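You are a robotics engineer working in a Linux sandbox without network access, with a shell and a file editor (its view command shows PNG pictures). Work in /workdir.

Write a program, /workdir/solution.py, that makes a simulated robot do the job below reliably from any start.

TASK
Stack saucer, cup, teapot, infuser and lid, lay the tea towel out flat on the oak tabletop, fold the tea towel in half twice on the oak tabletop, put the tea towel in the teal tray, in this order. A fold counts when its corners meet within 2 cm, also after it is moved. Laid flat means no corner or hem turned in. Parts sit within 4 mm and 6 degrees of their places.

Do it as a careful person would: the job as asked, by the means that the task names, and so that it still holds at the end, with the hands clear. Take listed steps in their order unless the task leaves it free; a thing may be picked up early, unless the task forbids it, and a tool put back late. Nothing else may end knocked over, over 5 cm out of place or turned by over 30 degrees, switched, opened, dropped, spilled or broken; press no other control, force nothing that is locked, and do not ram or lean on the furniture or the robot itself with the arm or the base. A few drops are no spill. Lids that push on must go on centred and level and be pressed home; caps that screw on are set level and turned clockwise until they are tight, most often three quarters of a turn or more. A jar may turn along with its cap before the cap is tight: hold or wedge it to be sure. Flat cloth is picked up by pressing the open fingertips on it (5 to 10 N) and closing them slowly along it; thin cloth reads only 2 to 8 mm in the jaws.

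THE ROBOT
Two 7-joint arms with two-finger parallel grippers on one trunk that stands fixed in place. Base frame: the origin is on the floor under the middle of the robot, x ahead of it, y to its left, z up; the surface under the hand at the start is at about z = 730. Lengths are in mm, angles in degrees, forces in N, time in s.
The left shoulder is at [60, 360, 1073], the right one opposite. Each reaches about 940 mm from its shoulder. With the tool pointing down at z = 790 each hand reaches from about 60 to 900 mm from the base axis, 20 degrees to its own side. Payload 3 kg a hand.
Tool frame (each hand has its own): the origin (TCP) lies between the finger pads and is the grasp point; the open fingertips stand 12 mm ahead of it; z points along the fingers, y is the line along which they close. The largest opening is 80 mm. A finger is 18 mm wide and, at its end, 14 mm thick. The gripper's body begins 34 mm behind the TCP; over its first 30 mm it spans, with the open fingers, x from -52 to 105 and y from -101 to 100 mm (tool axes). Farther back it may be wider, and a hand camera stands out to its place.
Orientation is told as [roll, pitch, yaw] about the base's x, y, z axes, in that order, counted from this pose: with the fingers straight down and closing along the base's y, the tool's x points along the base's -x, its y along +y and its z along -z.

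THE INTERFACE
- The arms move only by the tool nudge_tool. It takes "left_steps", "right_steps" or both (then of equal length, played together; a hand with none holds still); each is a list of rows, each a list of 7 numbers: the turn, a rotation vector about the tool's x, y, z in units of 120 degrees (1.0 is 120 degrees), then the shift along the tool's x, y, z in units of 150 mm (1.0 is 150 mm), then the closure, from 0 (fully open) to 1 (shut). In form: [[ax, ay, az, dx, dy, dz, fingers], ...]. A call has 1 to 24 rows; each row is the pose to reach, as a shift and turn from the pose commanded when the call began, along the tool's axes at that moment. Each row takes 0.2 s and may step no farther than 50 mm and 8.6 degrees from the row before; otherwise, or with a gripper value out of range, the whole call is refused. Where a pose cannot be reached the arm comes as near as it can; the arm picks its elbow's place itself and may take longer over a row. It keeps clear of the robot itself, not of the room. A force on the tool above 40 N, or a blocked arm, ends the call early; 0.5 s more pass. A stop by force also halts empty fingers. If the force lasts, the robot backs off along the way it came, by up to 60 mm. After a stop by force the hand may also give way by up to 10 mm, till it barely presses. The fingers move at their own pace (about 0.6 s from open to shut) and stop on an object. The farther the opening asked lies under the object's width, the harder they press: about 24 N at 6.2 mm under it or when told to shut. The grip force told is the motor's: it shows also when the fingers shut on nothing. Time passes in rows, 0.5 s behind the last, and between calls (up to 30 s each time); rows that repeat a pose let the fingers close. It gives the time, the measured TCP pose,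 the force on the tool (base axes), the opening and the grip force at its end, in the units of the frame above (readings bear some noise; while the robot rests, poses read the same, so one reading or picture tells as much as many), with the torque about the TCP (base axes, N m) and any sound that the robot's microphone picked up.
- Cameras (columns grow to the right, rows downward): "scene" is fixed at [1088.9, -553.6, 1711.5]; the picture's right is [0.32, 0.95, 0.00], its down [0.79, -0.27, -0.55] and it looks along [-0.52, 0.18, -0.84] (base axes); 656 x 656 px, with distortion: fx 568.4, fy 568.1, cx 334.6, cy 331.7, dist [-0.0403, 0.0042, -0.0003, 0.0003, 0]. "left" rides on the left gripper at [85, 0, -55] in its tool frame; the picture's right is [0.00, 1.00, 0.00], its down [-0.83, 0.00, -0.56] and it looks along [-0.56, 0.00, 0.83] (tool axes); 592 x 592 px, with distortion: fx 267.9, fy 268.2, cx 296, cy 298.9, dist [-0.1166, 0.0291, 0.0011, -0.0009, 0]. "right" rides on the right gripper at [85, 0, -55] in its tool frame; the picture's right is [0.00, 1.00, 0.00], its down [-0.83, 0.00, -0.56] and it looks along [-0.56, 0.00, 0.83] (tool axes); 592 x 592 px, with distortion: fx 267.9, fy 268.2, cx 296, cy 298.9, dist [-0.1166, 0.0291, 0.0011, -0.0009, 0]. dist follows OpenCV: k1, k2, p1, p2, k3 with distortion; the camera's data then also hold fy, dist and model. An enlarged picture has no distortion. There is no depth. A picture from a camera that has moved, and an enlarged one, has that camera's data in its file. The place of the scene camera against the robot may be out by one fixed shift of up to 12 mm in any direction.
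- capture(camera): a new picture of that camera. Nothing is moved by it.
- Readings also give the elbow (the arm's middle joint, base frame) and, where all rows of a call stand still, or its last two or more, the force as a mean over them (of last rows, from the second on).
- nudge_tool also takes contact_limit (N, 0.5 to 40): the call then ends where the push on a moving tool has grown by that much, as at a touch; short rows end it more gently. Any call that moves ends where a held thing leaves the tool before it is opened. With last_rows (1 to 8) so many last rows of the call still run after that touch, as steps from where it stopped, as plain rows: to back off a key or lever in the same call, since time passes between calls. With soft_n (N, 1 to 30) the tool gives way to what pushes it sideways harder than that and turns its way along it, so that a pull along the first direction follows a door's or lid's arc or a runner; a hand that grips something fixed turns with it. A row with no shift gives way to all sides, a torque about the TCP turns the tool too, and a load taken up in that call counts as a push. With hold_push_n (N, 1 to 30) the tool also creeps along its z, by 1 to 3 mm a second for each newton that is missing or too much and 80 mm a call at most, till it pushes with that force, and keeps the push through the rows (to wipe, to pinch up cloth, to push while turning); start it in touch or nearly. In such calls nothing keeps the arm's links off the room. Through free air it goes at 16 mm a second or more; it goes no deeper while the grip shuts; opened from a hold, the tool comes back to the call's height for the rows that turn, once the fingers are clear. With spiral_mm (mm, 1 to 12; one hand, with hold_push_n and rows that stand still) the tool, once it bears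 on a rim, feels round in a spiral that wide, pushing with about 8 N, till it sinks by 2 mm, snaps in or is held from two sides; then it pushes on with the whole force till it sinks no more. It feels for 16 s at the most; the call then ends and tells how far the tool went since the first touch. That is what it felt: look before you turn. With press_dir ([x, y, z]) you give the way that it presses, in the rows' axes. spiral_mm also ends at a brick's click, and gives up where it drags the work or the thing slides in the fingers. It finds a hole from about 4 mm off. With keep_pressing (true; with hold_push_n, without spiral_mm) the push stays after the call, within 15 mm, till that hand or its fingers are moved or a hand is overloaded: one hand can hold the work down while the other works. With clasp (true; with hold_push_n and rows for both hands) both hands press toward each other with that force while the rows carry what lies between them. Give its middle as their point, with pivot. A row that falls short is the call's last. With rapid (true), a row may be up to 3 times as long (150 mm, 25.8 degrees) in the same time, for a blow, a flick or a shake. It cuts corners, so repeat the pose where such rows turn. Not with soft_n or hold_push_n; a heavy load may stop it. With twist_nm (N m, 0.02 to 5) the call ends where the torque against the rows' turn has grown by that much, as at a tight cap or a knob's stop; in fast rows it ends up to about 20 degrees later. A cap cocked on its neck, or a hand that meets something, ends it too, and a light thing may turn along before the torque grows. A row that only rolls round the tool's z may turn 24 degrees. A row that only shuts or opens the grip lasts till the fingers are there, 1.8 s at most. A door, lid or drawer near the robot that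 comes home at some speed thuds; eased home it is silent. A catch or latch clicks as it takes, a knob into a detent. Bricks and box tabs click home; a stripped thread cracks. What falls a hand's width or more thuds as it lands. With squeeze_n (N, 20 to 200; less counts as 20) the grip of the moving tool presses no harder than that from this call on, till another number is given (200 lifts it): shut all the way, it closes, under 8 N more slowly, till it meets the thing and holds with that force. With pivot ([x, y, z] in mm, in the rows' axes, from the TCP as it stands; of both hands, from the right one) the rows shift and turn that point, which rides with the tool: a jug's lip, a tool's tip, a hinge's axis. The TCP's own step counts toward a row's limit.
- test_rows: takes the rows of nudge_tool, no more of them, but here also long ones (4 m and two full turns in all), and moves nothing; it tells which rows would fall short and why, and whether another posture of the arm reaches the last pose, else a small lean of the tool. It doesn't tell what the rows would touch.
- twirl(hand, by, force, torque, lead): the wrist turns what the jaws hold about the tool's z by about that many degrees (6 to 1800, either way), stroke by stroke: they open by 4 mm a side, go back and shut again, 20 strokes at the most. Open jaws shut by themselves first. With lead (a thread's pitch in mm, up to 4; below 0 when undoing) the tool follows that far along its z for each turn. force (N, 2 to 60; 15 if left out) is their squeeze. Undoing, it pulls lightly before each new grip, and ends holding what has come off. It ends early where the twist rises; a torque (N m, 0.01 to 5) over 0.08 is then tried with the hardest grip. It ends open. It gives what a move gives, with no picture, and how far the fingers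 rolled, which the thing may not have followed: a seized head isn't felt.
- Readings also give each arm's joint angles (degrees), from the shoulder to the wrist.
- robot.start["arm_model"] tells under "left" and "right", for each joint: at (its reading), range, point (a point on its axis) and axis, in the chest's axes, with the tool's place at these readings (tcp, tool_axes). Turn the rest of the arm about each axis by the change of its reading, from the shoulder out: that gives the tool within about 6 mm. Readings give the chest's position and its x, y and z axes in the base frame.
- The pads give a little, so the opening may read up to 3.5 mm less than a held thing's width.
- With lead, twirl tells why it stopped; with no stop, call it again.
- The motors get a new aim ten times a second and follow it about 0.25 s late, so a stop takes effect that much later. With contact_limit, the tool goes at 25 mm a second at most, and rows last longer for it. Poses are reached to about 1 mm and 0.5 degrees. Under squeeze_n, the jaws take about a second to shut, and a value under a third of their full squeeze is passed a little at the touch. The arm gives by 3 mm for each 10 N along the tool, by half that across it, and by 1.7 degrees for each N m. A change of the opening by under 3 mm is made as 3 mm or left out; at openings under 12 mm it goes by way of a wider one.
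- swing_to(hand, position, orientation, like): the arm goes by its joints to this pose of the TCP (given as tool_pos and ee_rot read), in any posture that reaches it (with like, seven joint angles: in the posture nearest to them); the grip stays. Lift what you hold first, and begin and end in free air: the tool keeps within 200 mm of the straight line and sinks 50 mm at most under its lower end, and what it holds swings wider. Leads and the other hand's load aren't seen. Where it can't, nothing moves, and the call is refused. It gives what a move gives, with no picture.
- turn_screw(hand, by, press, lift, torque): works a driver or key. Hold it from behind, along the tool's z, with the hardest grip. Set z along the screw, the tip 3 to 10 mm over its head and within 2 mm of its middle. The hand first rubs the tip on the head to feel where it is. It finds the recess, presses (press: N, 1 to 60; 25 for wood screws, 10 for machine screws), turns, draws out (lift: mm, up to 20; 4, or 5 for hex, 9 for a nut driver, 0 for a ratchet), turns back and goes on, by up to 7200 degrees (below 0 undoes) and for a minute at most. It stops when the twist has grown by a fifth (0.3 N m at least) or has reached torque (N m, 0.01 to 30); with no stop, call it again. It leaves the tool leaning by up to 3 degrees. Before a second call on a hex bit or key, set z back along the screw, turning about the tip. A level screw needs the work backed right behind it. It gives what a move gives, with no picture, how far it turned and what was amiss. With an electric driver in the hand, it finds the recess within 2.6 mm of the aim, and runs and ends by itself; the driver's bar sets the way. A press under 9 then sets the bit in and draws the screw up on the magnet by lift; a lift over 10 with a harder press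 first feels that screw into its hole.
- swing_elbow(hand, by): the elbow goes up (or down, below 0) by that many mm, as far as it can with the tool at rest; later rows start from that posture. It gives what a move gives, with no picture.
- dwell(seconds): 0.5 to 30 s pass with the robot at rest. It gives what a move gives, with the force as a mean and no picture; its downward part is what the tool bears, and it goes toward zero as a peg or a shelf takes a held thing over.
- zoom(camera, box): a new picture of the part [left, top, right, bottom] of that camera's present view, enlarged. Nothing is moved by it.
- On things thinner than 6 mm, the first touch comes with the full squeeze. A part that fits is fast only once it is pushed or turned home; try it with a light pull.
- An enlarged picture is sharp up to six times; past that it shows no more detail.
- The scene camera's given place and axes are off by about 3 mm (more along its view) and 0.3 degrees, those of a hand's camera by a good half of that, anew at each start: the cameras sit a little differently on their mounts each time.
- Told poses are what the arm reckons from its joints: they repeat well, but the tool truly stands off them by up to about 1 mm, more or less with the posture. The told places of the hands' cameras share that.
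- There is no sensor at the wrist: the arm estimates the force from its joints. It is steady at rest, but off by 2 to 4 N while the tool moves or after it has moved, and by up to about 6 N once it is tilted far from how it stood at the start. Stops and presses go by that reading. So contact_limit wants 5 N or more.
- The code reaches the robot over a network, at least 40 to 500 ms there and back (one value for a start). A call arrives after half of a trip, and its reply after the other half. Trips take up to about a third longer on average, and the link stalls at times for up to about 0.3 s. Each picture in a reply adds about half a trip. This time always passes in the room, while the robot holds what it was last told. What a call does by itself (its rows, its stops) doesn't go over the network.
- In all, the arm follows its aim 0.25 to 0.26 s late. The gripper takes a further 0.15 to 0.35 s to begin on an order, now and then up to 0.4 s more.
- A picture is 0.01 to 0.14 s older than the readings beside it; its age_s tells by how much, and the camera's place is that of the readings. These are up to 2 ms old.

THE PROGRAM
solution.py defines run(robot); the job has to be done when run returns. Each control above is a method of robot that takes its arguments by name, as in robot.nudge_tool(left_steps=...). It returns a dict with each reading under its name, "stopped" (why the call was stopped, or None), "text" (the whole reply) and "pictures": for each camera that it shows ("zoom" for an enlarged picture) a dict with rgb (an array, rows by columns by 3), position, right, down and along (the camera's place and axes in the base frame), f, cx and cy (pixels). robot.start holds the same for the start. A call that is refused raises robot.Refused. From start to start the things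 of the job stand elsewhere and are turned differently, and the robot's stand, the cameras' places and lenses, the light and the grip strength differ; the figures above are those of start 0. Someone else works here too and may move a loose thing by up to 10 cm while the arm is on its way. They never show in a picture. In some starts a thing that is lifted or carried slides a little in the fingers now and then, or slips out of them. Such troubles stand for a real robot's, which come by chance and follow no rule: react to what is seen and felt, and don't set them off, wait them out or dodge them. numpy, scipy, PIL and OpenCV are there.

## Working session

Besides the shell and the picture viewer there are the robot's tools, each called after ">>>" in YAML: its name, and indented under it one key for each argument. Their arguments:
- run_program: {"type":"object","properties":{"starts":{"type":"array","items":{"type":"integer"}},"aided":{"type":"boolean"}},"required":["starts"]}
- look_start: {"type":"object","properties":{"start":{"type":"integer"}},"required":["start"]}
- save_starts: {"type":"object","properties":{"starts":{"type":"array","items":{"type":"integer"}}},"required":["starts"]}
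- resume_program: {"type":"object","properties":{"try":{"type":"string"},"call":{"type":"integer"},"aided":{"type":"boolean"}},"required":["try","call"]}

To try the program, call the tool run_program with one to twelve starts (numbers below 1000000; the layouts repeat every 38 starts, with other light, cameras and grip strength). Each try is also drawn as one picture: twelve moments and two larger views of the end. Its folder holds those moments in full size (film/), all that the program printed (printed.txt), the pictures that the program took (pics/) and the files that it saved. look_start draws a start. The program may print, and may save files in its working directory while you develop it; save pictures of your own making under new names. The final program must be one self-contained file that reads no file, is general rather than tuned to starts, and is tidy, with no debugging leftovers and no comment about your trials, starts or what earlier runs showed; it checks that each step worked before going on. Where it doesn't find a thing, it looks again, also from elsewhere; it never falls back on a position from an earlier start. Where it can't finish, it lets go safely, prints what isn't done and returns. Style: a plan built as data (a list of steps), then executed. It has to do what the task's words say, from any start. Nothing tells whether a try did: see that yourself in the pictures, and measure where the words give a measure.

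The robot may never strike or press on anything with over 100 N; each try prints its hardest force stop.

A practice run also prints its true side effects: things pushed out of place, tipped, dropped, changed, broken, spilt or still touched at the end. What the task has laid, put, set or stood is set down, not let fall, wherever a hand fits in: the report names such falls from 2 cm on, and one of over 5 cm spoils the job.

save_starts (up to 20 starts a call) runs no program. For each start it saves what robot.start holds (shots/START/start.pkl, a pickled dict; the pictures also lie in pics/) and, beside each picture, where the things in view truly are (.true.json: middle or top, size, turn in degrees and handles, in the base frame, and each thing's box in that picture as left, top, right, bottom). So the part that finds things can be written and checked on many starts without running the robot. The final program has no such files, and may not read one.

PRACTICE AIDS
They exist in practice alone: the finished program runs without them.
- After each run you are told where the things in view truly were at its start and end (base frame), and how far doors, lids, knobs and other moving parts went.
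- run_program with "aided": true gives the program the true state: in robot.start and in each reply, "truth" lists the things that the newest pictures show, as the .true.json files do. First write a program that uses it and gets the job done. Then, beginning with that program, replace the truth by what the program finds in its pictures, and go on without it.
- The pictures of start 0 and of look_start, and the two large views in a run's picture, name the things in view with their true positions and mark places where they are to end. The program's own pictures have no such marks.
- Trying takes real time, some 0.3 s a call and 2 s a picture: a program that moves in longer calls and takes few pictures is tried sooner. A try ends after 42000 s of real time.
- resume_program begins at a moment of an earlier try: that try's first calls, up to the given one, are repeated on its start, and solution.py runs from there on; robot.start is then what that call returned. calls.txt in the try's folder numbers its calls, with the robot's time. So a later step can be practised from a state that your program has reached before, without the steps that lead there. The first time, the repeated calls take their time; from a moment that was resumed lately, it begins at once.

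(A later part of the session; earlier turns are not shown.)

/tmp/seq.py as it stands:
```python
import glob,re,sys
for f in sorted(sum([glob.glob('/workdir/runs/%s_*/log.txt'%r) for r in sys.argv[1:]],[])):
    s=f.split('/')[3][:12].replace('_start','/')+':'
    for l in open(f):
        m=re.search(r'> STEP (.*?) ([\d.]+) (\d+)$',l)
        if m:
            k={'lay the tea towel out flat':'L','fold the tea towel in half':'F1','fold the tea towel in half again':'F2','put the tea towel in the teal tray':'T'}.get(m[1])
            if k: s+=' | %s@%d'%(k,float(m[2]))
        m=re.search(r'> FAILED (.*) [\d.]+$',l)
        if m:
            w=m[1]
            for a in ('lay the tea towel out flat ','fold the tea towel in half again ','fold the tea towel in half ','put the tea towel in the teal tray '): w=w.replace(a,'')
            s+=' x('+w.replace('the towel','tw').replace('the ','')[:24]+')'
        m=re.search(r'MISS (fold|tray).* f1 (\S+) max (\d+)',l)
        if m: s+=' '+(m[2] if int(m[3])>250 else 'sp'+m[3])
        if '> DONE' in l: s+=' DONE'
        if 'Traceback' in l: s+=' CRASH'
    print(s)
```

```bash
cd /workdir; python /tmp/seq.py 116 | cut -c1-520; python /tmp/f2x.py 116 | cut -c1-140; grep -E "FAILED|Traceback" runs/116_start688/log.txt | head; grep -h "STEP" runs/116_*/log.txt | awk '{print $(NF-1), $NF}' | sort -n | tail -12 | tr '\n' ';'
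```

```text
116/684: | L@198 x(tw's next corner did not) | L@304 | F1@470 [5,6] | F2@533 sp31 | T@674 sp32 sp30 x(packet was not gripped) | L@755 x(hanging corner was not g) | L@807
116/685: | L@223 | F1@392 [6,2] | F2@440 sp21 | T@603 sp21 sp20 x(packet was not gripped) | L@698 x(hanging corner was not g) | L@785
116/687: | L@204 | F1@396 [9,6] | F2@459 sp14 | T@550 sp19 sp40 sp40 DONE | L@640 | F1@818 [2,5] | F2@868 x(tw's middle line was not) | L@1176
116/688: x(find table and things on) x(find table and things on)
116/689: x(put infuser in teapot in) | L@230 x(a corner or hem of tw is) | L@437 x(tw was not gripped by bo) | L@494 x(tw was not gripped by bo) | L@548 x(a corner or hem of tw is) | L@693 | F1@833 [54,146] x(tw's edges do not meet) | L@921
116/691: | L@184 | F1@427 [7,5] | F2@472 sp12 | T@669 sp34 sp34 x(packet was not gripped) | L@747
116/693: | L@185 x(hanging corner was not g) | L@237 | F1@412 [5,2] | F2@455 sp21 | T@603 sp26 sp26 x(packet was not gripped) | L@673 x(hanging corner was not g) | L@789
116/696: x(stand teapot on cup teap) x(put lid on infuser lid d) | L@326 x(a corner or hem of tw is) | L@501 | F1@621 [6,11] | F2@671 sp54 x(tw's edges do not meet) | L@795 x(hanging corner was not g) | L@884
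116/699: x(put infuser in teapot in) | L@217 | F1@374 [5,24] | F2@430 sp32 x(tw's edges do not meet) | L@520 x(tw did not open on table) | L@774
116/702: | L@214 | F1@385 [6,4] | F2@434 sp7 | T@524 sp54 sp54 x(tw's edges do not meet) | L@584 | F1@724 [6,4] | F2@780 x(tw's middle line was not) | L@1029
116/710: x(stand cup on saucer cup ) | L@219 | F1@402 [5,4] | F2@450 sp21 | T@514 sp20 sp20 x(packet was not gripped) | L@610 x(tw did not hang open) | L@768
116/716: | L@194 | F1@386 [7,7] | F2@449 sp28 x(tw's edges do not meet) | L@527 | F1@717 [27,12] | F2@778 sp122 x(tw's edges do not meet) | L@918
116/684 down 35top [4.5, 4.2] sp 32 x [22, -5, -8, -9] y [-8, 3, 2, 2] z [1, 1, 2, 5]
116/684 fold 35top [4.5, 4.2] sp 31 x [21, -5, -8, -9] y [-7, 3, 1, 2] z [1, 1, 2, 5]
116/685 down 35top [3.5, 3.2] sp 20 x [13, -6, -7, 1] y [-2, 3, 0, -2] z [1, 1, 2, 6]
116/685 fold 35top [3.5, 3.2] sp 21 x [14, -6, -7, -1] y [-2, 2, 1, -1] z [1, 1, 2, 7]
116/687 down 35edge [3.0, 3.0] sp 11 x [5, -4, -3, 1] y [-2, 3, 4, -6] z [1, 1, 6, 6]
116/687 v_low 35edge [3.0, 3.0] sp 14 x [6, -6, -2, 2] y [1, 4, 2, -7] z [1, 1, 6, 7]
116/687 v_high 35edge [3.0, 3.0] sp 12 x [6, -3, -4, 0] y [-1, -1, 4, -3] z [1, 2, 7, 7]
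116/687 v_std 35edge [3.0, 3.0] sp 14 x [6, -5, -4, 3] y [-2, 2, 5, -5] z [1, 1, 7, 8]
116/687 fold 35edge [3.0, 3.0] sp 14 x [7, -5, -4, 2] y [-3, 2, 6, -5] z [1, 1, 7, 6]
116/691 down 35edge [4.9, 4.6] sp 11 x [7, -2, -4, -1] y [-2, 0, 0, 1] z [1, 1, 3, 5]
116/691 v_high 35edge [4.9, 4.6] sp 11 x [5, 1, -6, 1] y [0, -1, 2, 0] z [1, 3, 4, 6]
116/691 v_std 35edge [4.9, 4.6] sp 12 x [6, 0, -6, 0] y [-1, 0, 2, 0] z [1, 2, 3, 6]
116/691 fold 35edge [4.9, 4.6] sp 12 x [6, 0, -6, 0] y [-1, 0, 1, -1] z [1, 2, 3, 6]
116/693 down 35edge [6.2, 4.6] sp 19 x [6, -5, -9, 9] y [2, 2, 2, -5] z [1, 3, 4, 6]
116/693 v_low 35edge [6.2, 4.6] sp 25 x [5, -10, -8, 12] y [4, 4, -1, -8] z [1, 3, 5, 5]
116/693 v_std 35edge [6.2, 4.6] sp 24 x [4, -8, -9, 13] y [3, 3, 1, -7] z [1, 3, 5, 4]
116/693 fold 35edge [6.2, 4.6] sp 21 x [4, -8, -8, 12] y [3, 2, 1, -6] z [1, 3, 5, 5]
116/696 down 35edge [3.2, 3.2] sp 50 x [16, 8, -21, -4] y [-11, -16, 23, 5] z [1, 3, 1, 7]
116/696 v_low 35edge [3.2, 3.2] sp 49 x [14, 10, -20, -4] y [-8, -16, 24, 0] z [1, 2, 1, 5]
116/696 v_std 35edge [3.2, 3.2] sp 54 x [13, 10, -20, -3] y [-10, -19, 26, 2] z [1, 2, 1, 6]
116/696 fold 35edge [3.2, 3.2] sp 54 x [13, 9, -21, -2] y [-10, -19, 27, 2] z [1, 2, 1, 6]
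116/699 down 35edge [3.5, 3.9] sp 30 x [3, -5, -10, 13] y [2, 5, 7, -13] z [1, 2, 4, 1]
116/699 v_low 35edge [3.5, 3.9] sp 27 x [5, -2, -12, 8] y [3, 3, 7, -12] z [1, 3, 4, 1]
116/699 v_high 35edge [3.5, 3.9] sp 33 x [2, -6, -11, 15] y [2, 4, 8, -14] z [1, 2, 4, 1]
116/699 v_std 35edge [3.5, 3.9] sp 32 x [4, -6, -11, 13] y [2, 4, 8, -13] z [1, 1, 4, 1]
116/699 fold 35edge [3.5, 3.9] sp 32 x [5, -6, -11, 13] y [2, 4, 8, -14] z [1, 1, 4, 1]
116/702 down 35edge [3.6, 3.4] sp 13 x [5, 3, -3, -6] y [-2, 0, -2, 4] z [1, 4, 6, 6]
116/702 v_low 35edge [3.6, 3.4] sp 22 x [11, 10, -11, -10] y [-3, -2, 1, 4] z [1, 3, 3, 5]
116/702 v_high 35edge [3.6, 3.4] sp 6 x [-1, 1, -1, 0] y [1, -1, -2, 2] z [1, 3, 5, 7]
116/702 v_std 35edge [3.6, 3.4] sp 8 x [2, 3, -3, -2] y [0, -1, -1, 2] z [1, 3, 6, 8]
116/702 fold 35edge [3.6, 3.4] sp 7 x [-2, -1, 1, 2] y [2, 1, -3, 0] z [1, 3, 6, 7]
116/710 down 24top [5.5, 3.8] sp 20 x [15, -5, -5, -5] y [4, -2, -2, -1] z [1, 1, 3, 4]
116/710 fold 24top [5.5, 3.8] sp 21 x [15, -6, -6, -4] y [4, -2, -2, -1] z [1, 1, 3, 5]
116/716 down 35top [4.5, 7.0] sp 28 x [3, -7, -8, 12] y [-2, -7, -5, 13] z [2, 3, 10, 1]
116/716 fold 35top [4.5, 7.0] sp 28 x [3, -6, -9, 12] y [-2, -7, -5, 13] z [2, 3, 10, 1]
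116/716 down 35top [3.5, 7.0] sp 123 x [4, 36, -42, 2] y [-50, 27, 65, -42] z [1, 1, 1, 5]
116/716 fold 35top [3.5, 7.0] sp 122 x [4, 37, -43, 2] y [-49, 27, 64, -42] z [1, 1, 1, 3]
down 11 <=20: 6 median 20.0 x [ 5.5 -5.  -6.   1. ] sd [4.2 2.9 2.6 6.9] |y| [2.2 2.8 2.8 5.6]
fold 11 <=20: 3 median 21.0 x [ 6.5 -5.5 -6.5  1. ] sd [7.1 2.5 3.  6.8] |y| [3.  2.4 2.5 3.6]
v_high 4 <=20: 3 median 11.5 x [ 5.  1. -4.  0.] sd [3.1 1.9 2.1 0.5] |y| [0.7 1.  2.7 1.7]
v_low 5 <=20: 1 median 25.0 x [ 5.5 -4.  -9.5  5. ] sd [2.5 7.5 3.9 8.3] |y| [2.8 3.2 2.8 7.8]
v_std 6 <=20: 3 median 19.0 x [ 5.  -2.5 -5.   1.5] sd [1.7 4.3 2.3 5.8] |y| [1.5 1.5 2.2 3.5]
   > FAILED find the table and the things on it the table was not found 19.40
   > FAILED find the table and the things on it the table was not found 40.30
785.60 2586;789.70 3057;795.10 2513;807.30 2660;818.10 2922;833.10 2886;868.30 3044;884.00 2926;918.00 3080;921.70 3134;1029.40 3685;1176.40 3854;
```

```bash
cd /workdir; for s in 687 691 702 693 685 710 684; do echo == $s; awk '/STEP put the tea towel/{f=1} f&&/STEP lay/{exit} f' runs/116_start$s/log.txt | grep -E "> (boarding|MISS|pinch|carried|lifted|reach)" | sed -E 's/TRUE.*//; s/f1 \S+ //; s/   > //' | cut -c1-140; done; grep -n "SCOOP" dev/b069/*.py dev/b078/*.py runs/072_start608/solution.py dev/b113/cloth.py | grep "= Grip"
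```

```text
== 687
boarding 35.92 0.53 [91.4, 236.8, 0.0] 92.62
reach 0 0.32 ((l [32.0, -59.3] -0.84 0.08))
MISS slid [[-4,5,8],[-5,1,1],[7,-2,1],[1,-4,7]] max 15 top 18 w [] t 581.5
reach 0 13.81 ((r [-61.6, -115.2] -3.77 0.08))
pinch 18.00 ((5.00 7.20)) 
MISS scoop [[-3,0,8],[-4,-3,1],[9,-8,1],[-2,12,10]] max 24 top 37 w [5.0] t 602.7
MISS fold [[-2,2,8],[-3,-2,1],[9,-6,1],[-4,6,8]] max 19 top 20 w [] t 611.8
boarding 1.01 0.53 [6.3, 228.9, 0.0] -1.31
reach 0 4.74 ((r [-58.4, -121.0] -184.77 0.08))
pinch 18.00 ((4.80 18.90)) 
MISS scoop [[-2,-3,8],[-2,-6,1],[11,-11,1],[-7,19,7]] max 35 top 32 w [4.8] t 625.4
lifted 5.50 8.40
MISS in [[-3,-2,11],[-3,-7,5],[14,-13,5],[-8,23,10]] max 42 top 42 w [5.5] t 631.5
carried 5.50 8.00
MISS tray [[-3,-2,11],[-3,-7,5],[13,-13,5],[-7,22,11]] max 40 top 27 w [] t 640.7
MISS fold [[-3,-2,11],[-3,-7,5],[13,-13,5],[-7,22,11]] max 40 top 27 w [] t 640.7
== 691
boarding 33.67 0.53 [6.7, 281.0, 0.0] 92.51
reach 0 0.27 ((l [-17.2, -26.3] -1.70 0.08))
MISS slid [[6,-1,1],[0,0,6],[-6,1,3],[-1,0,2]] max 12 top 19 w [] t 696.8
reach 0 9.92 ((r [-29.9, -132.8] -3.93 0.08))
pinch 18.00 ((5.40 4.70)) 
MISS scoop [[7,-10,1],[-2,26,6],[-5,-7,5],[0,-9,2]] max 36 top 30 w [5.4] t 717.2
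MISS fold [[6,-9,1],[-2,24,6],[-5,-7,4],[0,-8,2]] max 34 top 23 w [] t 725.2
boarding 0.15 0.53 [0.7, 226.7, 0.0] -0.23
reach 0 5.79 ((r [-31.8, -139.5] -184.44 0.08))
pinch 18.00 ((5.40 3.60)) 
MISS scoop [[7,-10,1],[-1,25,6],[-5,-7,4],[0,-8,2]] max 35 top 38 w [5.4] t 738.7
MISS fold [[7,-9,1],[-2,23,6],[-4,-7,4],[0,-8,2]] max 34 top 27 w [] t 747.0
== 702
boarding 30.37 0.53 [-10.6, 231.0, 0.0] 95.00
reach 0 0.09 ((r [-79.3, -76.8] -264.47 0.08))
MISS slid [[-1,-3,6],[-1,1,3],[-1,2,1],[2,0,8]] max 7 top 23 w [] t 550.4
reach 0 12.25 ((r [-62.5, -133.4] 1.42 0.08))
pinch 18.00 ((3.50 36.20)) 
MISS scoop [[-1,-9,6],[0,-5,3],[0,-5,1],[0,20,6]] max 29 top 44 w [3.5] t 569.3
lifted 3.40 35.60
MISS in [[-3,-15,10],[0,-12,6],[4,-14,5],[-1,41,10]] max 55 top 64 w [3.4] t 575.3
carried 3.40 36.00
MISS tray [[-3,-14,11],[-2,-11,6],[4,-14,5],[1,40,11]] max 54 top 38 w [] t 584.4
MISS fold [[-3,-14,11],[-2,-11,6],[4,-14,5],[1,40,11]] max 54 top 38 w [] t 584.4
== 693
boarding 34.15 0.53 [52.6, 248.4, 0.0] 94.57
reach 0 0.05 ((r [-46.6, -50.6] -264.68 0.08))
MISS slid [[5,2,1],[11,-7,5],[-9,2,5],[-7,3,3]] max 21 top 20 w [] t 625.9
reach 0 9.12 ((r [-99.7, -127.0] 0.73 0.08))
pinch 18.00 ((3.70 3.10)) 
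MISS scoop [[4,0,1],[15,-4,6],[-10,2,5],[-9,2,3]] max 26 top 29 w [3.7] t 641.5
MISS fold [[3,0,1],[15,-4,6],[-10,2,5],[-9,2,3]] max 26 top 22 w [] t 649.5
boarding 1.18 0.53 [-0.4, 224.4, 0.0] -1.89
reach 0 15.61 ((r [-100.5, -136.6] -1.14 0.08))
pinch 18.00 ((5.30 5.70)) 
MISS scoop [[3,-1,1],[16,-1,6],[-10,2,5],[-9,1,3]] max 25 top 30 w [5.3] t 665.6
MISS fold [[3,-1,1],[16,-2,6],[-10,2,5],[-9,2,3]] max 26 top 25 w [] t 673.8
== 685
boarding 33.53 0.53 [18.6, 258.2, 0.0] 107.15
reach 0 0.55 ((r [-48.3, -44.1] 15.86 0.08))
MISS slid [[-7,1,2],[-6,3,1],[14,-2,1],[-1,-1,7]] max 21 top 21 w [] t 627.7
reach 0 0.06 ((r [-65.0, -66.4] -217.00 0.08))
MISS slid [[-7,0,2],[-6,3,1],[14,-2,1],[-1,-1,7]] max 21 top 20 w [] t 647.5
reach 0 5.74 ((r [-66.3, -130.7] -0.84 0.08))
pinch 18.00 ((5.70 7.80)) 
MISS scoop [[-7,1,2],[-6,3,1],[14,-3,1],[-1,-1,7]] max 21 top 26 w [5.7] t 662.6
MISS fold [[-7,1,2],[-6,3,1],[14,-3,1],[-1,-1,6]] max 21 top 19 w [] t 672.9
boarding 0.56 0.53 [3.1, 224.6, 0.0] 0.54
reach 0 12.71 ((r [-65.4, -138.1] -180.75 0.08))
pinch 18.00 ((5.70 8.40)) 
MISS scoop [[-7,1,2],[-6,3,1],[14,-3,1],[0,-1,7]] max 21 top 26 w [5.7] t 688.4
MISS fold [[-7,1,2],[-7,3,1],[14,-3,1],[0,-1,6]] max 20 top 19 w [] t 698.6
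== 710
boarding 35.90 5.36 [97.3, 224.9, 0.0] 89.36
reach 0 0.37 ((l [21.4, -72.0] -89.83 0.08))
MISS slid [[-6,-2,1],[-5,-2,3],[-3,-1,5],[14,4,1]] max 20 top 19 w [] t 544.9
reach 0 14.57 ((r [2.4, -124.1] 1.70 0.08))
pinch 18.00 ((5.60 8.50)) 
MISS scoop [[-6,-2,1],[-6,-2,3],[-2,-1,5],[13,5,1]] max 20 top 21 w [5.6] t 565.1
MISS fold [[-6,-2,1],[-6,-2,3],[-2,-1,5],[13,5,1]] max 20 top 19 w [] t 573.9
boarding 6.38 5.36 [77.2, 228.2, 0.0] 2.17
reach 0 14.44 ((r [4.5, -129.7] -177.03 0.08))
pinch 18.00 ((5.70 6.80)) 
MISS scoop [[-6,-2,1],[-6,-2,3],[-2,-1,5],[13,4,1]] max 20 top 22 w [5.7] t 601.5
MISS fold [[-6,-2,1],[-6,-2,3],[-2,-1,5],[13,4,1]] max 20 top 19 w [] t 610.3
== 684
boarding 66.21 1.44 [-88.3, 258.5, 0.0] -86.32
reach 0 89.13 ((r [-144.8, -35.0] 1.17 30.00))
MISS slid [[-8,2,2],[-5,4,1],[22,-8,1],[-9,2,5]] max 32 top 19 w [] t 703.6
reach 0 10.38 ((r [-40.6, -124.9] -3.09 0.08))
pinch 18.00 ((6.40 7.10)) 
MISS scoop [[-7,2,2],[-5,3,1],[21,-9,1],[-8,3,5]] max 32 top 25 w [6.4] t 719.5
MISS fold [[-8,2,2],[-5,3,1],[21,-9,1],[-8,3,5]] max 32 top 20 w [] t 728.2
boarding 2.23 1.44 [21.0, 227.9, 0.0] -1.91
reach 0 8.24 ((r [-41.7, -131.2] -4.41 0.08))
pinch 18.00 ((6.20 6.50)) 
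MISS scoop [[-7,3,2],[-5,3,1],[20,-9,1],[-7,4,5]] max 30 top 25 w [6.2] t 747.0
MISS fold [[-7,3,2],[-5,3,1],[20,-9,1],[-7,4,5]] max 30 top 19 w [] t 755.7
dev/b069/cloth.py:204:SCOOP = Grip(9.0, 60.0, 22.0, 3.0, (12.0, 8.6, 5.3, 2.0), 2.9)
dev/b078/cloth.py:212:SCOOP = Grip(9.0, 46.0, 18.0, 2.6, (5.3, 2.0), 3.4, 7.5)
dev/b078/cloth_061.py:175:SCOOP = Grip(60.0, 22.0, 3.0, 0.0)
runs/072_start608/solution.py:1438:SCOOP = Grip(9.0, 40.0, 16.0, 3.0, (5.3, 2.0), 3.4, 7.5)
dev/b113/cloth.py:213:SCOOP = Grip(9.0, 45.0, 18.0, 2.6, (5.3, 2.0), 3.4, 7.5)
```

```bash
cd /workdir; sed -n '/^class Grip/,/^PRESSING/p;/^def close_on_pleats/,/^def smooth/p;/^def board_tray/,/^def put_away/p;/^def pinch(/,/^def release/p' runs/072_start608/solution.py | awk '!seen[$0]++ || $0==""' | cut -c1-170; for r in 072_start608 072_start609 072_start611 072_start615 072_start640 113_start571 113_start613 113_start623 113_start602; do echo == $r; grep -E "> (MISS (scoop|in |slid)|pinch|STEP)" runs/$r/log.txt | awk '/STEP/{f=($0~/put the tea towel/)} f&&!/STEP/' | sed -E 's/TRUE.*//; s/f1 \S+ //; s/   > //; s/ t [0-9.]+//; s/\[\[.*\]\] //' | tr '\n' ';' | cut -c1-600; echo; done
```

```text
class Grip:
    """How to pinch: the push, the fingers' gap when set down and when the pleat stands, and their rise then.

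    They close through the gaps in shut only till they bear on the pleat, since a hard squeeze makes layers slide on
    each other. A pleat that reads thinner than least has not taken every layer; one thicker than most has doubled.
    """
    push: float
    gap: float
    narrow: float
    rise: float
    shut: tuple
    least: float = 0.6
    most: float = np.inf


NIP = Grip(9.0, 42.0, 14.0, 3.0, (0.0,))
WIDE_NIP = Grip(9.0, 56.0, 16.0, 3.0, (0.0,))
ONE_LAYER = Grip(9.0, 50.0, 18.0, 3.5, (3.3,))
TWO_LAYERS = Grip(16.0, 54.0, 20.0, 2.0, (1.5,), 2.9)
SCOOP = Grip(9.0, 40.0, 16.0, 3.0, (5.3, 2.0), 3.4, 7.5)


def clear_of_trays(job, points):
    return np.minimum(job.tray.outside(TRAY_HALF, points), job.tea_tray.outside(TEA_TRAY_HALF, points))


def clear_of_china(job, points, radius=0.0):
    """How far points, or level discs round them, are from the tea things with their handles."""
    room = np.inf
    for part, placing in job.placings.items():
        reach = max([part.radius] + [r for r, _ in part.limbs]) / 2 + part.radius / 2
        beside = norm((points - placing.foot)[..., :2]) - reach - radius
        room = np.minimum(room, np.maximum(beside, points[..., 2] - placing.foot[2] - part.height))
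    return room


def arm_room(job, hand, p, axes):
    """How far a whole arm stays above the trays and off the tea things."""
    undersides = posed_balls(hand, p, axes) - UP * BALLS[:, None]
    return min(clear_of_china(job, undersides, BALLS).min(), undersides[:, 2].min() - TABLE_Z - TRAY_RIM)


def asides(stage, tilt):
    """How two hands that are close lean their tools toward each other, which keeps the arms apart.

    Hands that stand back to back, with their cameras outward, need little of that. A tilt turns both tools about the
    line from the left hand to the right one, as far as the table leaves room.
    if len(stage) == 1:
        return dict.fromkeys(stage, 0.0)
    line = at_height(stage["right"][0] - stage["left"][0], 0.0)
    inward = {"left": unit(line), "right": -unit(line)}
    backs = sum(ramp(np.sum(bearing(stage[hand][1]) * inward[hand], -1), 0.8, 0.95) for hand in HANDS)
    lean = 0.36 * ramp(304.0 - 62.0 * backs - norm(line), 0.0, 55.0)
    slope = np.tan(np.radians(tilt * ramp(stage["left"][0][..., 2] - TABLE_Z, -5.0, 60.0)))
    return {hand: inward[hand] * lean[..., None] + np.cross(UP, unit(line)) * slope[..., None] for hand in HANDS}


def poses_of(stage, tilt=0.0):
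    return {hand: (stage[hand][0], leant_for_reach(hand, *stage[hand], aside)) for hand, aside in asides(stage, tilt).items()}


def stage_of(poses):
    return {hand: (p, yaw_of(axes)) for hand, (p, axes) in poses.items()}


def headroom(job, p, pointing, yaw):
    """How far the lower corners of the gripper's body stay above the table and off the trays."""
    camera, across = tool_sides(pointing, yaw)
    corners = np.array([p - 34.0 * pointing + x * camera + y * across for x, y, z in HAND_BODY if z == -34.0])
    heights = corners[..., 2] - TABLE_Z
    return np.min([np.maximum(frame.outside(half, corners), heights - top) for frame, half, top in (
        (job.table, TABLE_HALF, 0.0), (job.tray, TRAY_HALF, TRAY_RIM + 6.0), (job.tea_tray, TEA_TRAY_HALF, TEA_TRAY_RIM + 6.0))], (0, 1))


def stage_cost(job, stage, upright=30.0, tilt=0.0):
    """The cost of hands at places, given as {hand: (positions, yaws)} for any number of candidates at once."""
    cost, arms = 0.0, []
    for hand, aside in asides(stage, tilt).items():
        p, yaw = stage[hand]
        pointing, reached = pointing_for_reach(hand, p, aside)
        arms.append(arm_balls(hand, p, pointing, yaw))
        cost = cost + upright * (1.0 - np.sum(pointing * unit(aside - UP), -1)) + ~reached * IMPOSSIBLE
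        cost = cost + lacking(160.0 - np.abs(wrist_roll(hand, p, yaw)), 25.0, 4.0) + column_cost(arms[-1])
        room = clear_of_china(job, arms[-1][..., :6, :] - UP * 35.0, 45.0).min(-1)
        cost = cost + lacking(room, 35.0, 4.0) + lacking(room, 20.0, 1.0)
        cost = cost + lacking(headroom(job, p, pointing, yaw), 11.0, 0.3) + lacking(wrist_bend(hand, arms[-1]), -4.0, 2.5)
        for frame, half, rim in ((job.tray, TRAY_HALF, TRAY_RIM), (job.tea_tray, TEA_TRAY_HALF, TEA_TRAY_RIM)):
            cost = cost + lacking(np.maximum(frame.outside(half, p), p[..., 2] - TABLE_Z - rim + 28.0), 55.0, 1.5)
        cost = cost + lacking(p[..., 0], 230.0) + lacking(-job.table.local(p)[..., 0], 125.0 - TABLE_HALF[0], 2.0)
    return cost + crowding(*arms, *(SHOULDER[other(hand)][None] for hand in stage if len(stage) == 1))


def candidate(index, shape, stage):
    """One candidate's stage out of a stage of many."""
    return {hand: (np.broadcast_to(p, (*shape, 3))[index], np.broadcast_to(yaw, shape)[index])
            for hand, (p, yaw) in stage.items()}


def legs_through(job, stages, tilt=0.0):
    """Legs through stages, with the tools leant for reach. Two hands turn round each other without parting.

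    A tilt sets in on the way from the first stage to the second.
    now, legs = stage_of(job.rig.aim), []
    for count, stage in enumerate(stages):
        rolls = {hand: [wrist_roll(hand, *now[hand]), wrist_roll(hand, *stage[hand])] for hand in stage}
        parts = max(max(abs(rolls[hand][1] - rolls[hand][0]) / 60.0, norm(p - now[hand][0]) / 170.0)
                    for hand, (p, _) in stage.items())
        for share in np.linspace(0.0, 1.0, int(parts) + 2)[1:]:
            places = {hand: now[hand][0] + (p - now[hand][0]) * share for hand, (p, _) in stage.items()}
            if len(stage) == 2:
                spans = [at_height(x["left"][0] - x["right"][0], 0.0) for x in (now, stage)]
                angle = heading(spans[0]) + wrap(heading(spans[1]) - heading(spans[0])) * share
                half = bearing(angle) * np.interp(share, (0, 1), norm(spans)) / 2
                middle = (places["left"] + places["right"]) / 2
                places = {hand: at_height(middle + half * side, places[hand][2]) for hand, side in zip(HANDS, (1, -1))}
            legs.append(poses_of({hand: (p, np.interp(share, (0, 1), rolls[hand]) - wrist_roll(hand, p, 0.0))
                                  for hand, p in places.items()}, tilt * ramp(count + share, 1.0, 2.0)))
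        now.update(stage)
    return legs


def choose(job, what, costs, legs_of):
    """The index of the cheapest candidate whose legs clear everything and pass a dry run, or nearly do."""
    order, posts, best = np.argsort(costs, axis=None), job.posts(), (IMPOSSIBLE, None)
    job.rig.raise_elbows(*HANDS)
    for flat in order[RANKS[RANKS < len(order)]]:
        index = np.unravel_index(flat, costs.shape)
        if costs[index] < best[0]:
            legs = legs_of(index)
            rows = job.rig.samples(legs, 60.0, 30.0)[1:]
            room = min((job.clearance(p, axes, 20.0, posts) for row in rows for p, axes, _ in row.values()), default=np.inf)
            short = job.rig.shortfall(legs) if room > 8.0 else np.inf
            note('choose', what[:22], costs[index], room, short, [(hand[0], job.table.local(p).astype(int), int(wrap(yaw_of(y) - job.table.angle))) for hand, (p, y) in le
            if short < 45.0 and costs[index] + 2.0 * short < best[0]:
                best = (costs[index] + 2.0 * short, index)
    if best[1] is None:
        raise Stuck("no way was found to " + what)
    return best[1]


def convey(job, stages, step=40.0, tilt=0.0):
    """Takes the cloth through stages and checks that the hands still have it."""
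    arrived = job.rig.play(legs_through(job, stages, tilt), step=step, persist=4, slack=28.0)
    note('convey', 'towel')
    if not all(job.holds(hand) for stage in stages for hand in stage):
        raise Failed("the towel slipped out of the fingers")
    if not arrived:
        raise Stuck("the hands did not get through with the towel")


def raised(job, hands, h):
    """The stage in which the hands have risen, if need be, to a height above the table."""
    return {hand: (at_height(p, max(p[2], TABLE_Z + h)), yaw) for hand, (p, yaw) in stage_of(job.rig.aim).items() if hand in hands}


def pressing_cost(job, hand, p, axes, gap, posts):
    """A cost for how badly a hand could press on the table in a pose."""
    cost = job.pose_cost(hand, p, axes, gap, posts) + chatter_cost(hand, p, axes[:, 2])
    return cost + lacking(wrist_bend(hand, posed_balls(hand, p, axes)), 3.0, 2.5) if cost < IMPOSSIBLE else cost


def press_poses(job, hand, ways, gap):
    """Costs and poses for setting both fingertips on the cloth, from ways to do so: a cost, the middle and the yaw."""
    posts, options = job.posts(), []
    for (extra, point, yaw), half_turn, lean in product(ways, (0.0, 180.0), np.arange(-40.0, 41.0, 10.0)):
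        axes = tool_axes(yaw + half_turn, lean)
        p = at_height(point, TABLE_Z + 2.0 - TIP * axes[2, 2] + 9.0 * abs(axes[2, 0]))
        cost = extra + pressing_cost(job, hand, p, axes, gap, posts) + abs(lean) + lacking(30.0, abs(lean), 2.0)
        if cost < IMPOSSIBLE:
            options.append((cost + job.turn_cost(hand, p, axes) / 4, {hand: (p, axes)}))
    return options


def press_pairs(job, ways, gap):
    """The same for both hands at once, from each hand's ways."""
    options = [press_poses(job, hand, ways[hand], gap) for hand in HANDS]
    if not all(options):
        return []
    left, right = (np.array([posed_balls(hand, *poses[hand]) for _, poses in some]) for hand, some in zip(HANDS, options))
    crowds = crowding(left[:, None], right) / 2
    return [(a[0] + b[0] + crowd, {**a[1], **b[1]})
            for (a, b), crowd in zip(product(*options), crowds.ravel()) if crowd < IMPOSSIBLE / 2]


def reachable(job, options, gap):
    """The poses of the cheapest option (cost, {hand: pose}) that a dry run finds a way to, and up from."""
    options = sorted((option for option in options if option[0] < IMPOSSIBLE), key=lambda option: option[0])
    for rank in RANKS[RANKS < len(options)]:
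        poses = options[rank][1]
        job.park(*(hand for hand in HANDS if hand not in poses or rank > 2 or job.rig.twisted(hand)))
        lifted = poses_of({hand: (p + UP * 140.0, yaw_of(axes)) for hand, (p, axes) in poses.items()})
        if job.rig.can(job.legs_to(above(poses, gap)) + [poses, lifted]):
            note('reach', rank, options[rank][0], [(hand[0], job.table.local(p)[:2], yaw_of(axes) - job.table.angle, np.degrees(np.arccos(-axes[2, 2] * 0.999999))) for ha
            return poses
    raise Stuck("the hands do not get to the towel")


def above(poses, gap):
    return {hand: (p + UP * 60.0, axes, gap) for hand, (p, axes) in poses.items()}


def press(job, poses, gap, force, narrow=None):
    """Presses the open fingertips on the cloth at poses ({hand: (position, axes)}) and may slowly change their gap."""
    rig, job.outline = job.rig, None
    job.go(above(poses, gap))
    rig.play([{hand: (p + UP * h,) for hand, (p, _) in poses.items()} for h in (16.0, 9.0, 5.0)], step=24.0)
    downs = {hand: -axes[2] for hand, (_, axes) in poses.items()}
    alike = np.ptp(list(downs.values()), axis=0).max() < 0.2
    for hands in [list(poses)] if alike else [[hand] for hand in poses]:
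        down = [float(x) for x in unit(sum(downs[hand] for hand in hands))]
        for rest in (6, 2, 2):
            legs = [dict(dict.fromkeys(hands, ()), rows=rest)]
            if narrow:
                legs.append(dict(dict.fromkeys(hands, (None, None, narrow)), rows=int(abs(gap - narrow) / 4.0)))
            rig.play(legs, persist=2, hold_push_n=force, press_dir=down)
            if "passed its limit" not in (rig.reading["stopped"] or ""):
                break
            rig.gap.update({hand: rig.width(hand) for hand in hands})


def pinch(job, poses, grip):
    """Gathers a pleat at poses, takes the pressure off and closes on it. Tells whether every hand has it."""
    rig = job.rig
    job.cornered -= set(poses)
    press(job, poses, grip.gap, grip.push, grip.narrow)
    note('gathered', 'towel')
    rig.settle(*poses)
    rises = {hand: grip.rise + 0.4 * np.clip(rig.force(hand)[2], 0.0, grip.push) for hand in poses}
    rig.play([dict({hand: (rig.aim[hand][0] + UP * rise,) for hand, rise in rises.items()}, rows=2)], persist=1)
    for gap in grip.shut:
        rig.play([dict(dict.fromkeys(poses, (None, None, gap)), rows=3 if gap == grip.shut[0] else 1), dict.fromkeys(poses, ())], persist=2)
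        note('pinch', gap, [(rig.width(hand), rig.reading[hand + '_finger_force']) for hand in poses], 'towel')
        if all(rig.reading[hand + "_finger_force"] > 3.0 for hand in poses):
            break
    return all(grip.least < rig.width(hand) < grip.most for hand in poses)




def release(job, hands, gap=50.0, onward=()):
    """Opens the hands and lifts them away, after going onward through any stages, which tips the pleat over."""
    if not hands:
        return
    job.cornered -= set(hands)
    rig.play([dict.fromkeys(hands, (None, None, gap))])
    legs = legs_through(job, onward) or [{hand: (rig.aim[hand][0] + UP * 8.0,) for hand in hands}]
    rig.play(legs + [{hand: (pose[0] + UP * 80.0,) for hand, pose in legs[-1].items()}], step=30.0, persist=2)


def stretch(job, longest):
    """Parts the hands slowly until the cloth between them is taut. Gives how far apart they then are."""
    span = rig.aim["left"][0] - rig.aim["right"][0]
    outward = unit(span) * max(longest - norm(span), 6.0) / 2
    stage = {hand: (rig.aim[hand][0] + outward * side, yaw_of(rig.aim[hand][1])) for hand, side in zip(HANDS, (1, -1))}
    rig.play([poses_of(stage)], step=10.0, contact_limit=6.0)
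    note('stretch', norm(rig.pose("left")[0] - rig.pose("right")[0]), 'towel')
    return norm(rig.pose("left")[0] - rig.pose("right")[0])


# ---------------------------------------------------------------- finding corners in the air

DIAGONAL = 456.0


def beside(tip, toward, back, up, lean):
    return tip - bearing(toward) * back + UP * up, tool_axes(toward, lean)


def approach(hand, tip):
    """The heading along which a hand can best reach up to a point in the air."""
    swing = np.interp(norm((tip - SHOULDER[hand])[:2]), (350.0, 550.0, 650.0, 750.0), (80.0, 60.0, 42.0, 36.0))
    return azimuth(hand, tip) + (swing if hand == "right" else -swing)


def looking_poses(hand, tip):
    side = 1.0 if hand == "right" else -1.0
    return [beside(tip, approach(hand, tip) + side * swing, 215.0, 110.0, 85.0) for swing in (22.0, 0.0, -22.0)]


def reaching_poses(tip, toward):
    """Poses that bring the fingers, pointing upward, round a hanging corner from below."""
    return [beside(tip, toward, *place) for place in ((170.0, -30.0, 120.0), (15.0, -40.0, 125.0), (0.0, 20.0, 125.0))]


def legs_to_look(job, hand, tip):
    first, *rest = looking_poses(hand, tip)
    return [{hand: pose} for pose in job.rig.route(hand, job.rig.aim[hand], first, OPEN) + rest]


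def hang_up(job, holder, twist):
< truncated lines 291-984 >
... press(job, poses, grip.narrow, push, grip.gap + 6.0)
        release(job, HANDS, grip.gap + 6.0)
        job.outline = see_towel(job, closely=True); miss(job, 'smoothed')
        raise Failed("the towel's middle line was not gripped")
    miss(job, 'pinched', heading(poses["right"][0] - poses["left"][0]) - 90.0 * lay.side)
    job.crease = float(lay.onward())
    lay_fold(job, lay, tilt, way)
    job.towel = lay.at(0.0, way.size[0] / 2 - 16.0)
    check_fold(job, way.size)


def fold_across(job):
    """Folds the flat towel so that its short edges meet, at best with its far end on top, since that may curl up."""
    def outlook(middles, creases):
        return np.minimum(creasing_cost(job, middles, creases, PACKET[0]), 80.0) + 10.0 * bearing(creases) @ job.table.u + 10.0

    fold(job, job.table.angle + 90.0, FIRST_FOLD, outlook)


def tray_frame(job):
    """The teal tray's frame, with v pointing to the free part of the table."""
    return Frame(job.tray.centre, job.table.angle + wrap(job.tray.angle - job.table.angle, 180.0))


def boarding_cost(job, middles, creases):
    """How far packets lie from the place beside the tray, with the crease toward it, from which they go in."""
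    tray = tray_frame(job)
    return np.minimum(np.abs(wrap(creases - tray.angle + 90.0)) / 2.0, 25.0) + norm(middles - tray.at(0.0, 220.0)) / 15.0


def fold_again(job):
    """Folds the towel at right angles to its first crease."""
    bring_within_reach(job, *job.outline.box(job.crease))
    fold(job, job.crease, SECOND_FOLD, partial(boarding_cost, job))


def board_tray(job, tray):
    """Takes the packet by its last crease and draws it over the rim into the tray. Tells whether it was gripped."""
    if abs(wrap(frame.angle - tray.angle + 90.0)) > 20.0 or abs(tray.local(frame.centre)[0]) > 50.0:
        move_folded(job, frame, Frame(tray.at(0.0, 225.0), tray.angle - 90.0))
        frame, size = job.outline.box(job.crease)
    grip = frame.at(size[0] / 2 - SCOOP_IN, 0.0)
    options = [option for hand in HANDS for option in press_poses(job, hand, [(0.0, grip, frame.angle + 90.0)], SCOOP.gap)]


    def stages_of(poses):
        (hand, (p, axes)), = poses.items()
        yaw = yaw_of(axes) + tray.angle - 90.0 - frame.angle
        return [{hand: (p + UP * 25.0, yaw_of(axes))}] + [{hand: (tray.at(0.0, v, h), yaw)} for v, h in INTO_TRAY]


    poses = reachable(job, [(cost + sum(stage_cost(job, x) for x in stages_of(poses)[1:4]), poses) for cost, poses in options], SCOOP.gap)
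    gripped = pinch(job, poses, SCOOP)
    miss(job, 'scoop')
    if gripped:
        convey(job, stages_of(poses)[:3], step=20.0); miss(job, 'rim'); convey(job, stages_of(poses)[3:], step=20.0); miss(job, 'in')
        job.towel = tray.centre
    release(job, list(poses), 26.0)
    return gripped




def put_away(job):
    """Puts the packet in the tray and checks that it lies there as it was folded."""
    see_tray(job)
        if board_tray(job, tray):
        job.outline = see_towel(job, closely=True)
        check_fold(job, SECOND_FOLD.size)
        raise Failed("the packet was not gripped")
    frame, size = job.outline.box(tray.angle - 90.0)
    note('tray', tray.local(job.outline.rim).min(0)[:2], tray.local(job.outline.rim).max(0)[:2], size, *job.outline.dents(frame, size), 'towel'); miss(job, 'tray'); study
    if tray.outside(TRAY_HALF, job.outline.rim).max() > 3.0:
        raise Failed("the towel does not lie inside the tray")
    job.crease = tray.angle - 90.0
    check_fold(job, SECOND_FOLD.size)


# ---------------------------------------------------------------- the plan

class Step:
    """What is to be done, by which action, how often it may be tried, and how many steps to go back if it fails."""
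    what: str
    action: object
    tries: int
    back: int = 0


PLAN = [
    Step("find the table and the things on it", survey, 2),
    Step("stand the cup on the saucer", partial(stack, part=CUP, base=SAUCER), 4),
    Step("stand the teapot on the cup", partial(stack, part=TEAPOT, base=CUP), 4),
    Step("put the infuser in the teapot", partial(stack, part=INFUSER, base=TEAPOT), 4),
    Step("put the lid on the infuser", partial(stack, part=LID, base=INFUSER), 4),
    Step("find where the teal tray leaves room", see_tray, 1),
    Step("lay the tea towel out flat", lay_flat, 16),
    Step("fold the tea towel in half", fold_across, 5, back=1),
    Step("fold the tea towel in half again", fold_again, 4, back=2),
    Step("put the tea towel in the teal tray", put_away, 3, back=3),
]


def leave(job):
    """Sets down whatever the hands still hold and takes them clear."""
    for action in (set_down_cloth, lambda job: job.park("left"), lambda job: job.park("right")):
            action(job)
        except (Failed, job.rig.robot.Refused) as failure:
            print("While leaving:", failure)


def run(robot):
    job, index, tries = Job(robot), 0, [0] * len(PLAN)
    begin(job)
    while index < len(PLAN) and tries[index] < PLAN[index].tries and go_on(job, PLAN[index]):
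        step = PLAN[index]
        tries[index] += 1
            step.action(job)
            index = again(job, index + 1, tries)
        except Exception as failure:
            note('FAILED', step.what, failure, job.rig.reading['time_s']); crash(failure)
            job.failures.append(failure)
            if isinstance(failure, Lost):
            index -= step.back
    leave(job)
    for step in PLAN[index:]:
        print("Not done:", step.what)


# ---- development only
import os, pickle, re, sys
START = int(re.search(r'start(\d+)', os.getcwd()).group(1)) if re.search(r'start(\d+)', os.getcwd()) else -1
LOG = open('log.txt', 'a', buffering=1) if START >= 0 else sys.stdout
TRUTH = {}
JOB = []
NCALL = [0]
def log(*a): print(*a, file=LOG)
def r1(v): return np.round(np.asarray(v, float), 1).tolist()
STD = ('time_s', 'left_', 'right_', 'chest', 'left joints', 'right joints')
_call = Rig.call
def _logged(self, control, **kw):
    t = time.time()
    if not TRUTH:
        for th in self.robot.start.get('truth') or []: TRUTH[th['name']] = th
    rep = _call(self, control, **kw); NCALL[0] += 1
    for th in rep.get('truth') or []: TRUTH[th['name']] = th
    s = '#%d %s' % (NCALL[0], control)
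    if control in ('nudge_tool', 'swing_to', 'dwell'):
        for h in HANDS:
            if h+'_steps' in kw or kw.get('hand') == h:
                s += ' %s[%d] %s %s F%s w%.1f/%.0f' % (h[0].upper(), len(kw.get(h+'_steps', [])), rep[h+'_tool_pos'], rep[h+'_ee_rot'], rep.get(h+'_mean force', rep[h+'_w
                if len(kw.get(h+'_steps', [])) > 6 or control == 'swing_to': s += ' q' + str(np.round(rep[h+'_joint angles']).astype(int).tolist()).replace(' ', '')
        s += ' t=%s' % rep['time_s']
    else: s += ' %s' % kw.get('camera', '')
    if control == 'test_rows' and not any('would fall' in k for k in rep): return rep
    if control in ('capture', 'zoom'):
        pic = list(rep['pictures'].values())[0]
        os.makedirs('shots', exist_ok=True)
        cv2.imwrite('shots/%03d.png' % NCALL[0], np.asarray(pic['rgb'])[..., ::-1])
        pickle.dump(dict(pic={k: v for k, v in pic.items() if k != 'rgb'}, truth=dict(TRUTH), camera=kw['camera'], control=control,
                         cast=self.cast.get(kw['camera']), reading={k: v for k, v in self.reading.items() if k not in ('pictures', 'text', 'truth', 'arm_model')}), open('
    extra = [l for l in rep.get('text', '').split('\n') if l and not l.startswith(STD)] if control not in ('capture', 'zoom') else []
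    log(s, 'real=%.0f' % (time.time()-t), ('STOP ' + str(rep['stopped'])) if rep.get('stopped') else '', *[e for e in extra if e != rep.get('stopped')])
    return rep
Rig.call = _logged
def truth(rig, name):
        for th in rig.robot.start.get('truth') or []: TRUTH[th['name']] = th
    return TRUTH[name]
def corners(rig, say=True):
    t = truth(rig, 'tea towel'); C = np.array(t['own_corners'])
    if say: log('   towel', C.astype(int).tolist(), t['lies_open'], t['top_z'], 'sides', [int(norm(C[i]-C[(i+1) % 4])) for i in range(4)])
    return C

NAMES = dict(saucer='blue-rimmed saucer', cup='wide teacup', teapot='little teapot', infuser='tea infuser', lid='teapot lid')
def fmt(a):
    if isinstance(a, Part):
        t = TRUTH.get(NAMES[a.name])
        if not t: return a.name
        c = np.array(t['centre'], float)-(14*bearing(t['yaw']) if a is CUP else 0)
        return '%s[true %s y%d t%d]' % (a.name, r1(c), t['yaw'], t['tilt'])
    if isinstance(a, Placing): return 'foot%s tilt%s h%.0f' % (r1(a.foot), r1(np.degrees(a.axis[:2])), a.handle)
    if isinstance(a, Frame): return 'frame%s %.1f' % (r1(a.centre[:2]), a.angle)
    if isinstance(a, View): return ''
    if isinstance(a, Outline): return 'outline(%.0f%% sure %.2f)' % (a.area/TOWEL.prod()*100, a.sure.mean())
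    if isinstance(a, str) and a == 'towel':
        t = TRUTH.get('tea towel')
        if not t or not JOB or not JOB[0].table: return a
        return 'TRUE%s %s' % (str([np.round(JOB[0].table.local(c)).astype(int).tolist() for c in t['own_corners']]).replace(' ', ''), t['lies_open'])
    if isinstance(a, str) and a == 'low' and 'tea towel' in TRUTH:
        C = np.array(TRUTH['tea towel']['own_corners']); i = np.argsort(C[:, 2]); return 'LOW%d%s next+%d' % (i[0], str(C[i[0]].astype(int).tolist()).replace(' ', ''), C[
    if isinstance(a, str) and a == 'held' and 'tea towel' in TRUTH:
        C = np.array(TRUTH['tea towel']['own_corners']); rig = JOB[0].rig
        return ' '.join('%s:c%d@%d' % (h[0], np.argmin(norm(C - rig.pose(h)[0])), norm(C - rig.pose(h)[0]).min()) for h in HANDS) + ' sides' + str([int(norm(C[i] - C[(i +
    if isinstance(a, (float, np.floating)): return '%.2f' % a
    if isinstance(a, np.ndarray): return str(r1(a))
    if isinstance(a, (tuple, list)): return '(' + ' '.join(fmt(x) for x in a) + ')'
    return str(a)
def note(*a): log('   >', *[fmt(x) for x in a])
POSES = {0: ([561.0, -400.0], 0.0, [493.0, -701.0], -2.0), 1: ([711.0, -50.0], 0.0, [643.0, -353.0], -1.0), 2: ([644.0, 78.0], 45.0, [783.0, -198.0], 47.0), 3: ([611.0, -

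def setup(job):
    c, a, b, ba = POSES[START % 38]; job.table = tb = Frame((*c, 0), a)
    job.tray = Frame((*b, 0), ba) if b else Frame(tb.at(-80, -300), a)
    job.tea_tray = Frame(tb.at(-71, 278), tb.angle); z = 4.
    for p in PARTS: job.placings[p] = Placing(tb.at(-176, 230, z), UP, tb.angle); z += p.seat
    job.placings[SAUCER] = Placing(tb.at(-176, 230, 4.), UP); job.towel = tb.at(-80, -20)
def true_outline(job):
    C = np.array(truth(job.rig, 'tea towel')['own_corners'], float); o = Outline.__new__(Outline)
    if np.cross(C[1] - C[0], C[2] - C[1])[2] < 0: C = C[::-1]
    o.rim = np.vstack([np.linspace(C[i], C[(i + 1) % 4], int(norm(C[i] - C[(i + 1) % 4]) / 2), endpoint=False) for i in range(4)]); o.middle = C.mean(0)
    return o
def miss(job, what, angle=None):
    C = np.array(truth(job.rig, 'tea towel')['own_corners'], float)
    if START >= 0 and 'scene' in job.rig.robot.start['pictures'] and 'Mock' not in str(type(job.rig.robot)):
        x, y = np.clip(View(job.rig.robot.start['pictures']['scene']).project(np.array(truth(job.rig, 'tea towel')['centre'], float)), 85, 570)
        job.rig.call('zoom', camera='scene', box=[int(x - 80), int(y - 80), int(x + 80), int(y + 80)])
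    if angle is None: angle = job.table.angle if job.crease is None else job.crease
    L = Frame(C.mean(0), angle).local(C); f = lambda v: str(np.round(v).astype(int).tolist()).replace(' ', '')
    D = [norm(C[i] - C[j]) for i, j in ((0, 3), (1, 2), (0, 1), (3, 2), (0, 2), (1, 3))]
    log('   > MISS', what, f(L), 'f1', f(D[:2]), 'max', int(max(D)), 'top', int(truth(job.rig, 'tea towel').get('top_z', 0) - 730), 'w', [job.rig.width(h) for h in HANDS 

WALL = time.time()
CAP = [55, 75]
CYCLE = [0]
LOOP = True
def begin(job): JOB.append(job); vary()
def go_on(job, step):
    note('STEP', step.what, job.rig.reading['time_s'], int(time.time() - WALL))
    return time.time() - WALL < CAP[step.action is not lay_flat] * 60
def study(job): pass
def crash(failure):
    if not isinstance(failure, Failed):
        import traceback; log(traceback.format_exc())
def vary():
    global SCOOP, SCOOP_IN
    b = (START + CYCLE[0]) % 2
    SCOOP, SCOOP_IN = (replace(SCOOP, gap=44.0, narrow=18.0), 10.0) if b else (replace(SCOOP, gap=40.0, narrow=16.0), 6.0)
    note('VARIANT', 'AB'[b])
def again(job, index, tries):
    if index == len(PLAN) and LOOP and START >= 0:
        note('DONE', job.rig.reading['time_s']); CYCLE[0] += 1; vary(); tries[:] = [0] * len(PLAN)
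        return 6
    return index

_run = run
    try: _run(robot)
    except Exception:
== 072_start608
MISS slid max 13 top 23 w [];pinch 5.30 ((5.60 2.60)) ;pinch 2.00 ((3.60 6.80)) ;MISS scoop max 13 top 27 w [3.6];MISS in max 12 top 28 w [3.4];MISS slid max 15 top 19 w [];pinch 5.30 ((5.30 13.70)) ;MISS scoop max 15 top 26 w [5.3];MISS in max 13 top 47 w [5.3];

== 072_start609
MISS slid max 14 top 18 w [];pinch 5.30 ((5.50 17.80)) ;MISS scoop max 14 top 23 w [5.5];MISS in max 15 top 44 w [5.3];MISS slid max 15 top 21 w [];pinch 5.30 ((4.50 0.00)) ;pinch 2.00 ((2.10 30.90)) ;MISS scoop max 15 top 21 w [2.1];pinch 5.30 ((4.80 0.10)) ;pinch 2.00 ((2.10 31.30)) ;MISS scoop max 15 top 23 w [2.1];

== 072_start611
MISS slid max 15 top 18 w [];pinch 5.30 ((5.50 1.10)) ;pinch 2.00 ((4.20 10.10)) ;MISS scoop max 16 top 23 w [4.2];MISS in max 14 top 26 w [4.2];MISS slid max 19 top 22 w [];pinch 5.30 ((5.00 0.10)) ;pinch 2.00 ((0.80 0.10)) ;MISS scoop max 19 top 22 w [0.8];

== 072_start615
MISS slid max 25 top 19 w [];pinch 5.30 ((5.30 14.40)) ;MISS scoop max 24 top 23 w [5.3];MISS in max 15 top 32 w [5.1];

== 072_start640
MISS slid max 18 top 22 w [];pinch 5.30 ((5.20 0.20)) ;pinch 2.00 ((3.20 5.10)) ;MISS scoop max 16 top 25 w [3.2];pinch 5.30 ((5.20 0.00)) ;pinch 2.00 ((3.10 0.10)) ;MISS scoop max 17 top 25 w [3.1];MISS slid max 16 top 18 w [];pinch 5.30 ((5.80 2.90)) ;pinch 2.00 ((4.70 8.50)) ;MISS scoop max 15 top 18 w [4.7];MISS in max 10 top 43 w [2.2];MISS slid max 20 top 23 w [];pinch 5.30 ((5.20 0.00)) ;pinch 2.00 ((1.40 0.00)) ;MISS scoop max 21 top 23 w [1.4];pinch 5.30 ((4.50 0.10)) ;pinch 2.00 ((2.00 0.00)) ;MISS scoop max 21 top 23 w [2.0];

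== 113_start571
MISS slid max 13 top 17 w [];MISS slid max 13 top 17 w [];pinch 18.00 ((4.70 24.90)) ;MISS scoop max 13 top 29 w [4.7];MISS in max 16 top 33 w [4.7];

== 113_start613
MISS slid max 16 top 17 w [];pinch 18.00 ((6.50 5.60)) ;MISS scoop max 17 top 27 w [6.5];MISS in max 19 top 33 w [6.5];

== 113_start623
MISS slid max 15 top 22 w [];pinch 18.00 ((5.50 5.10)) ;MISS scoop max 15 top 25 w [5.5];MISS in max 16 top 40 w [5.9];

== 113_start602
MISS slid max 22 top 21 w [];MISS slid max 21 top 22 w [];pinch 18.00 ((1.90 0.40)) ;MISS scoop max 19 top 24 w [1.9];MISS slid max 27 top 22 w [];pinch 18.00 ((2.70 0.10)) ;MISS scoop max 27 top 22 w [2.7];pinch 18.00 ((10.30 0.10)) ;MISS scoop max 28 top 23 w [10.3];
```

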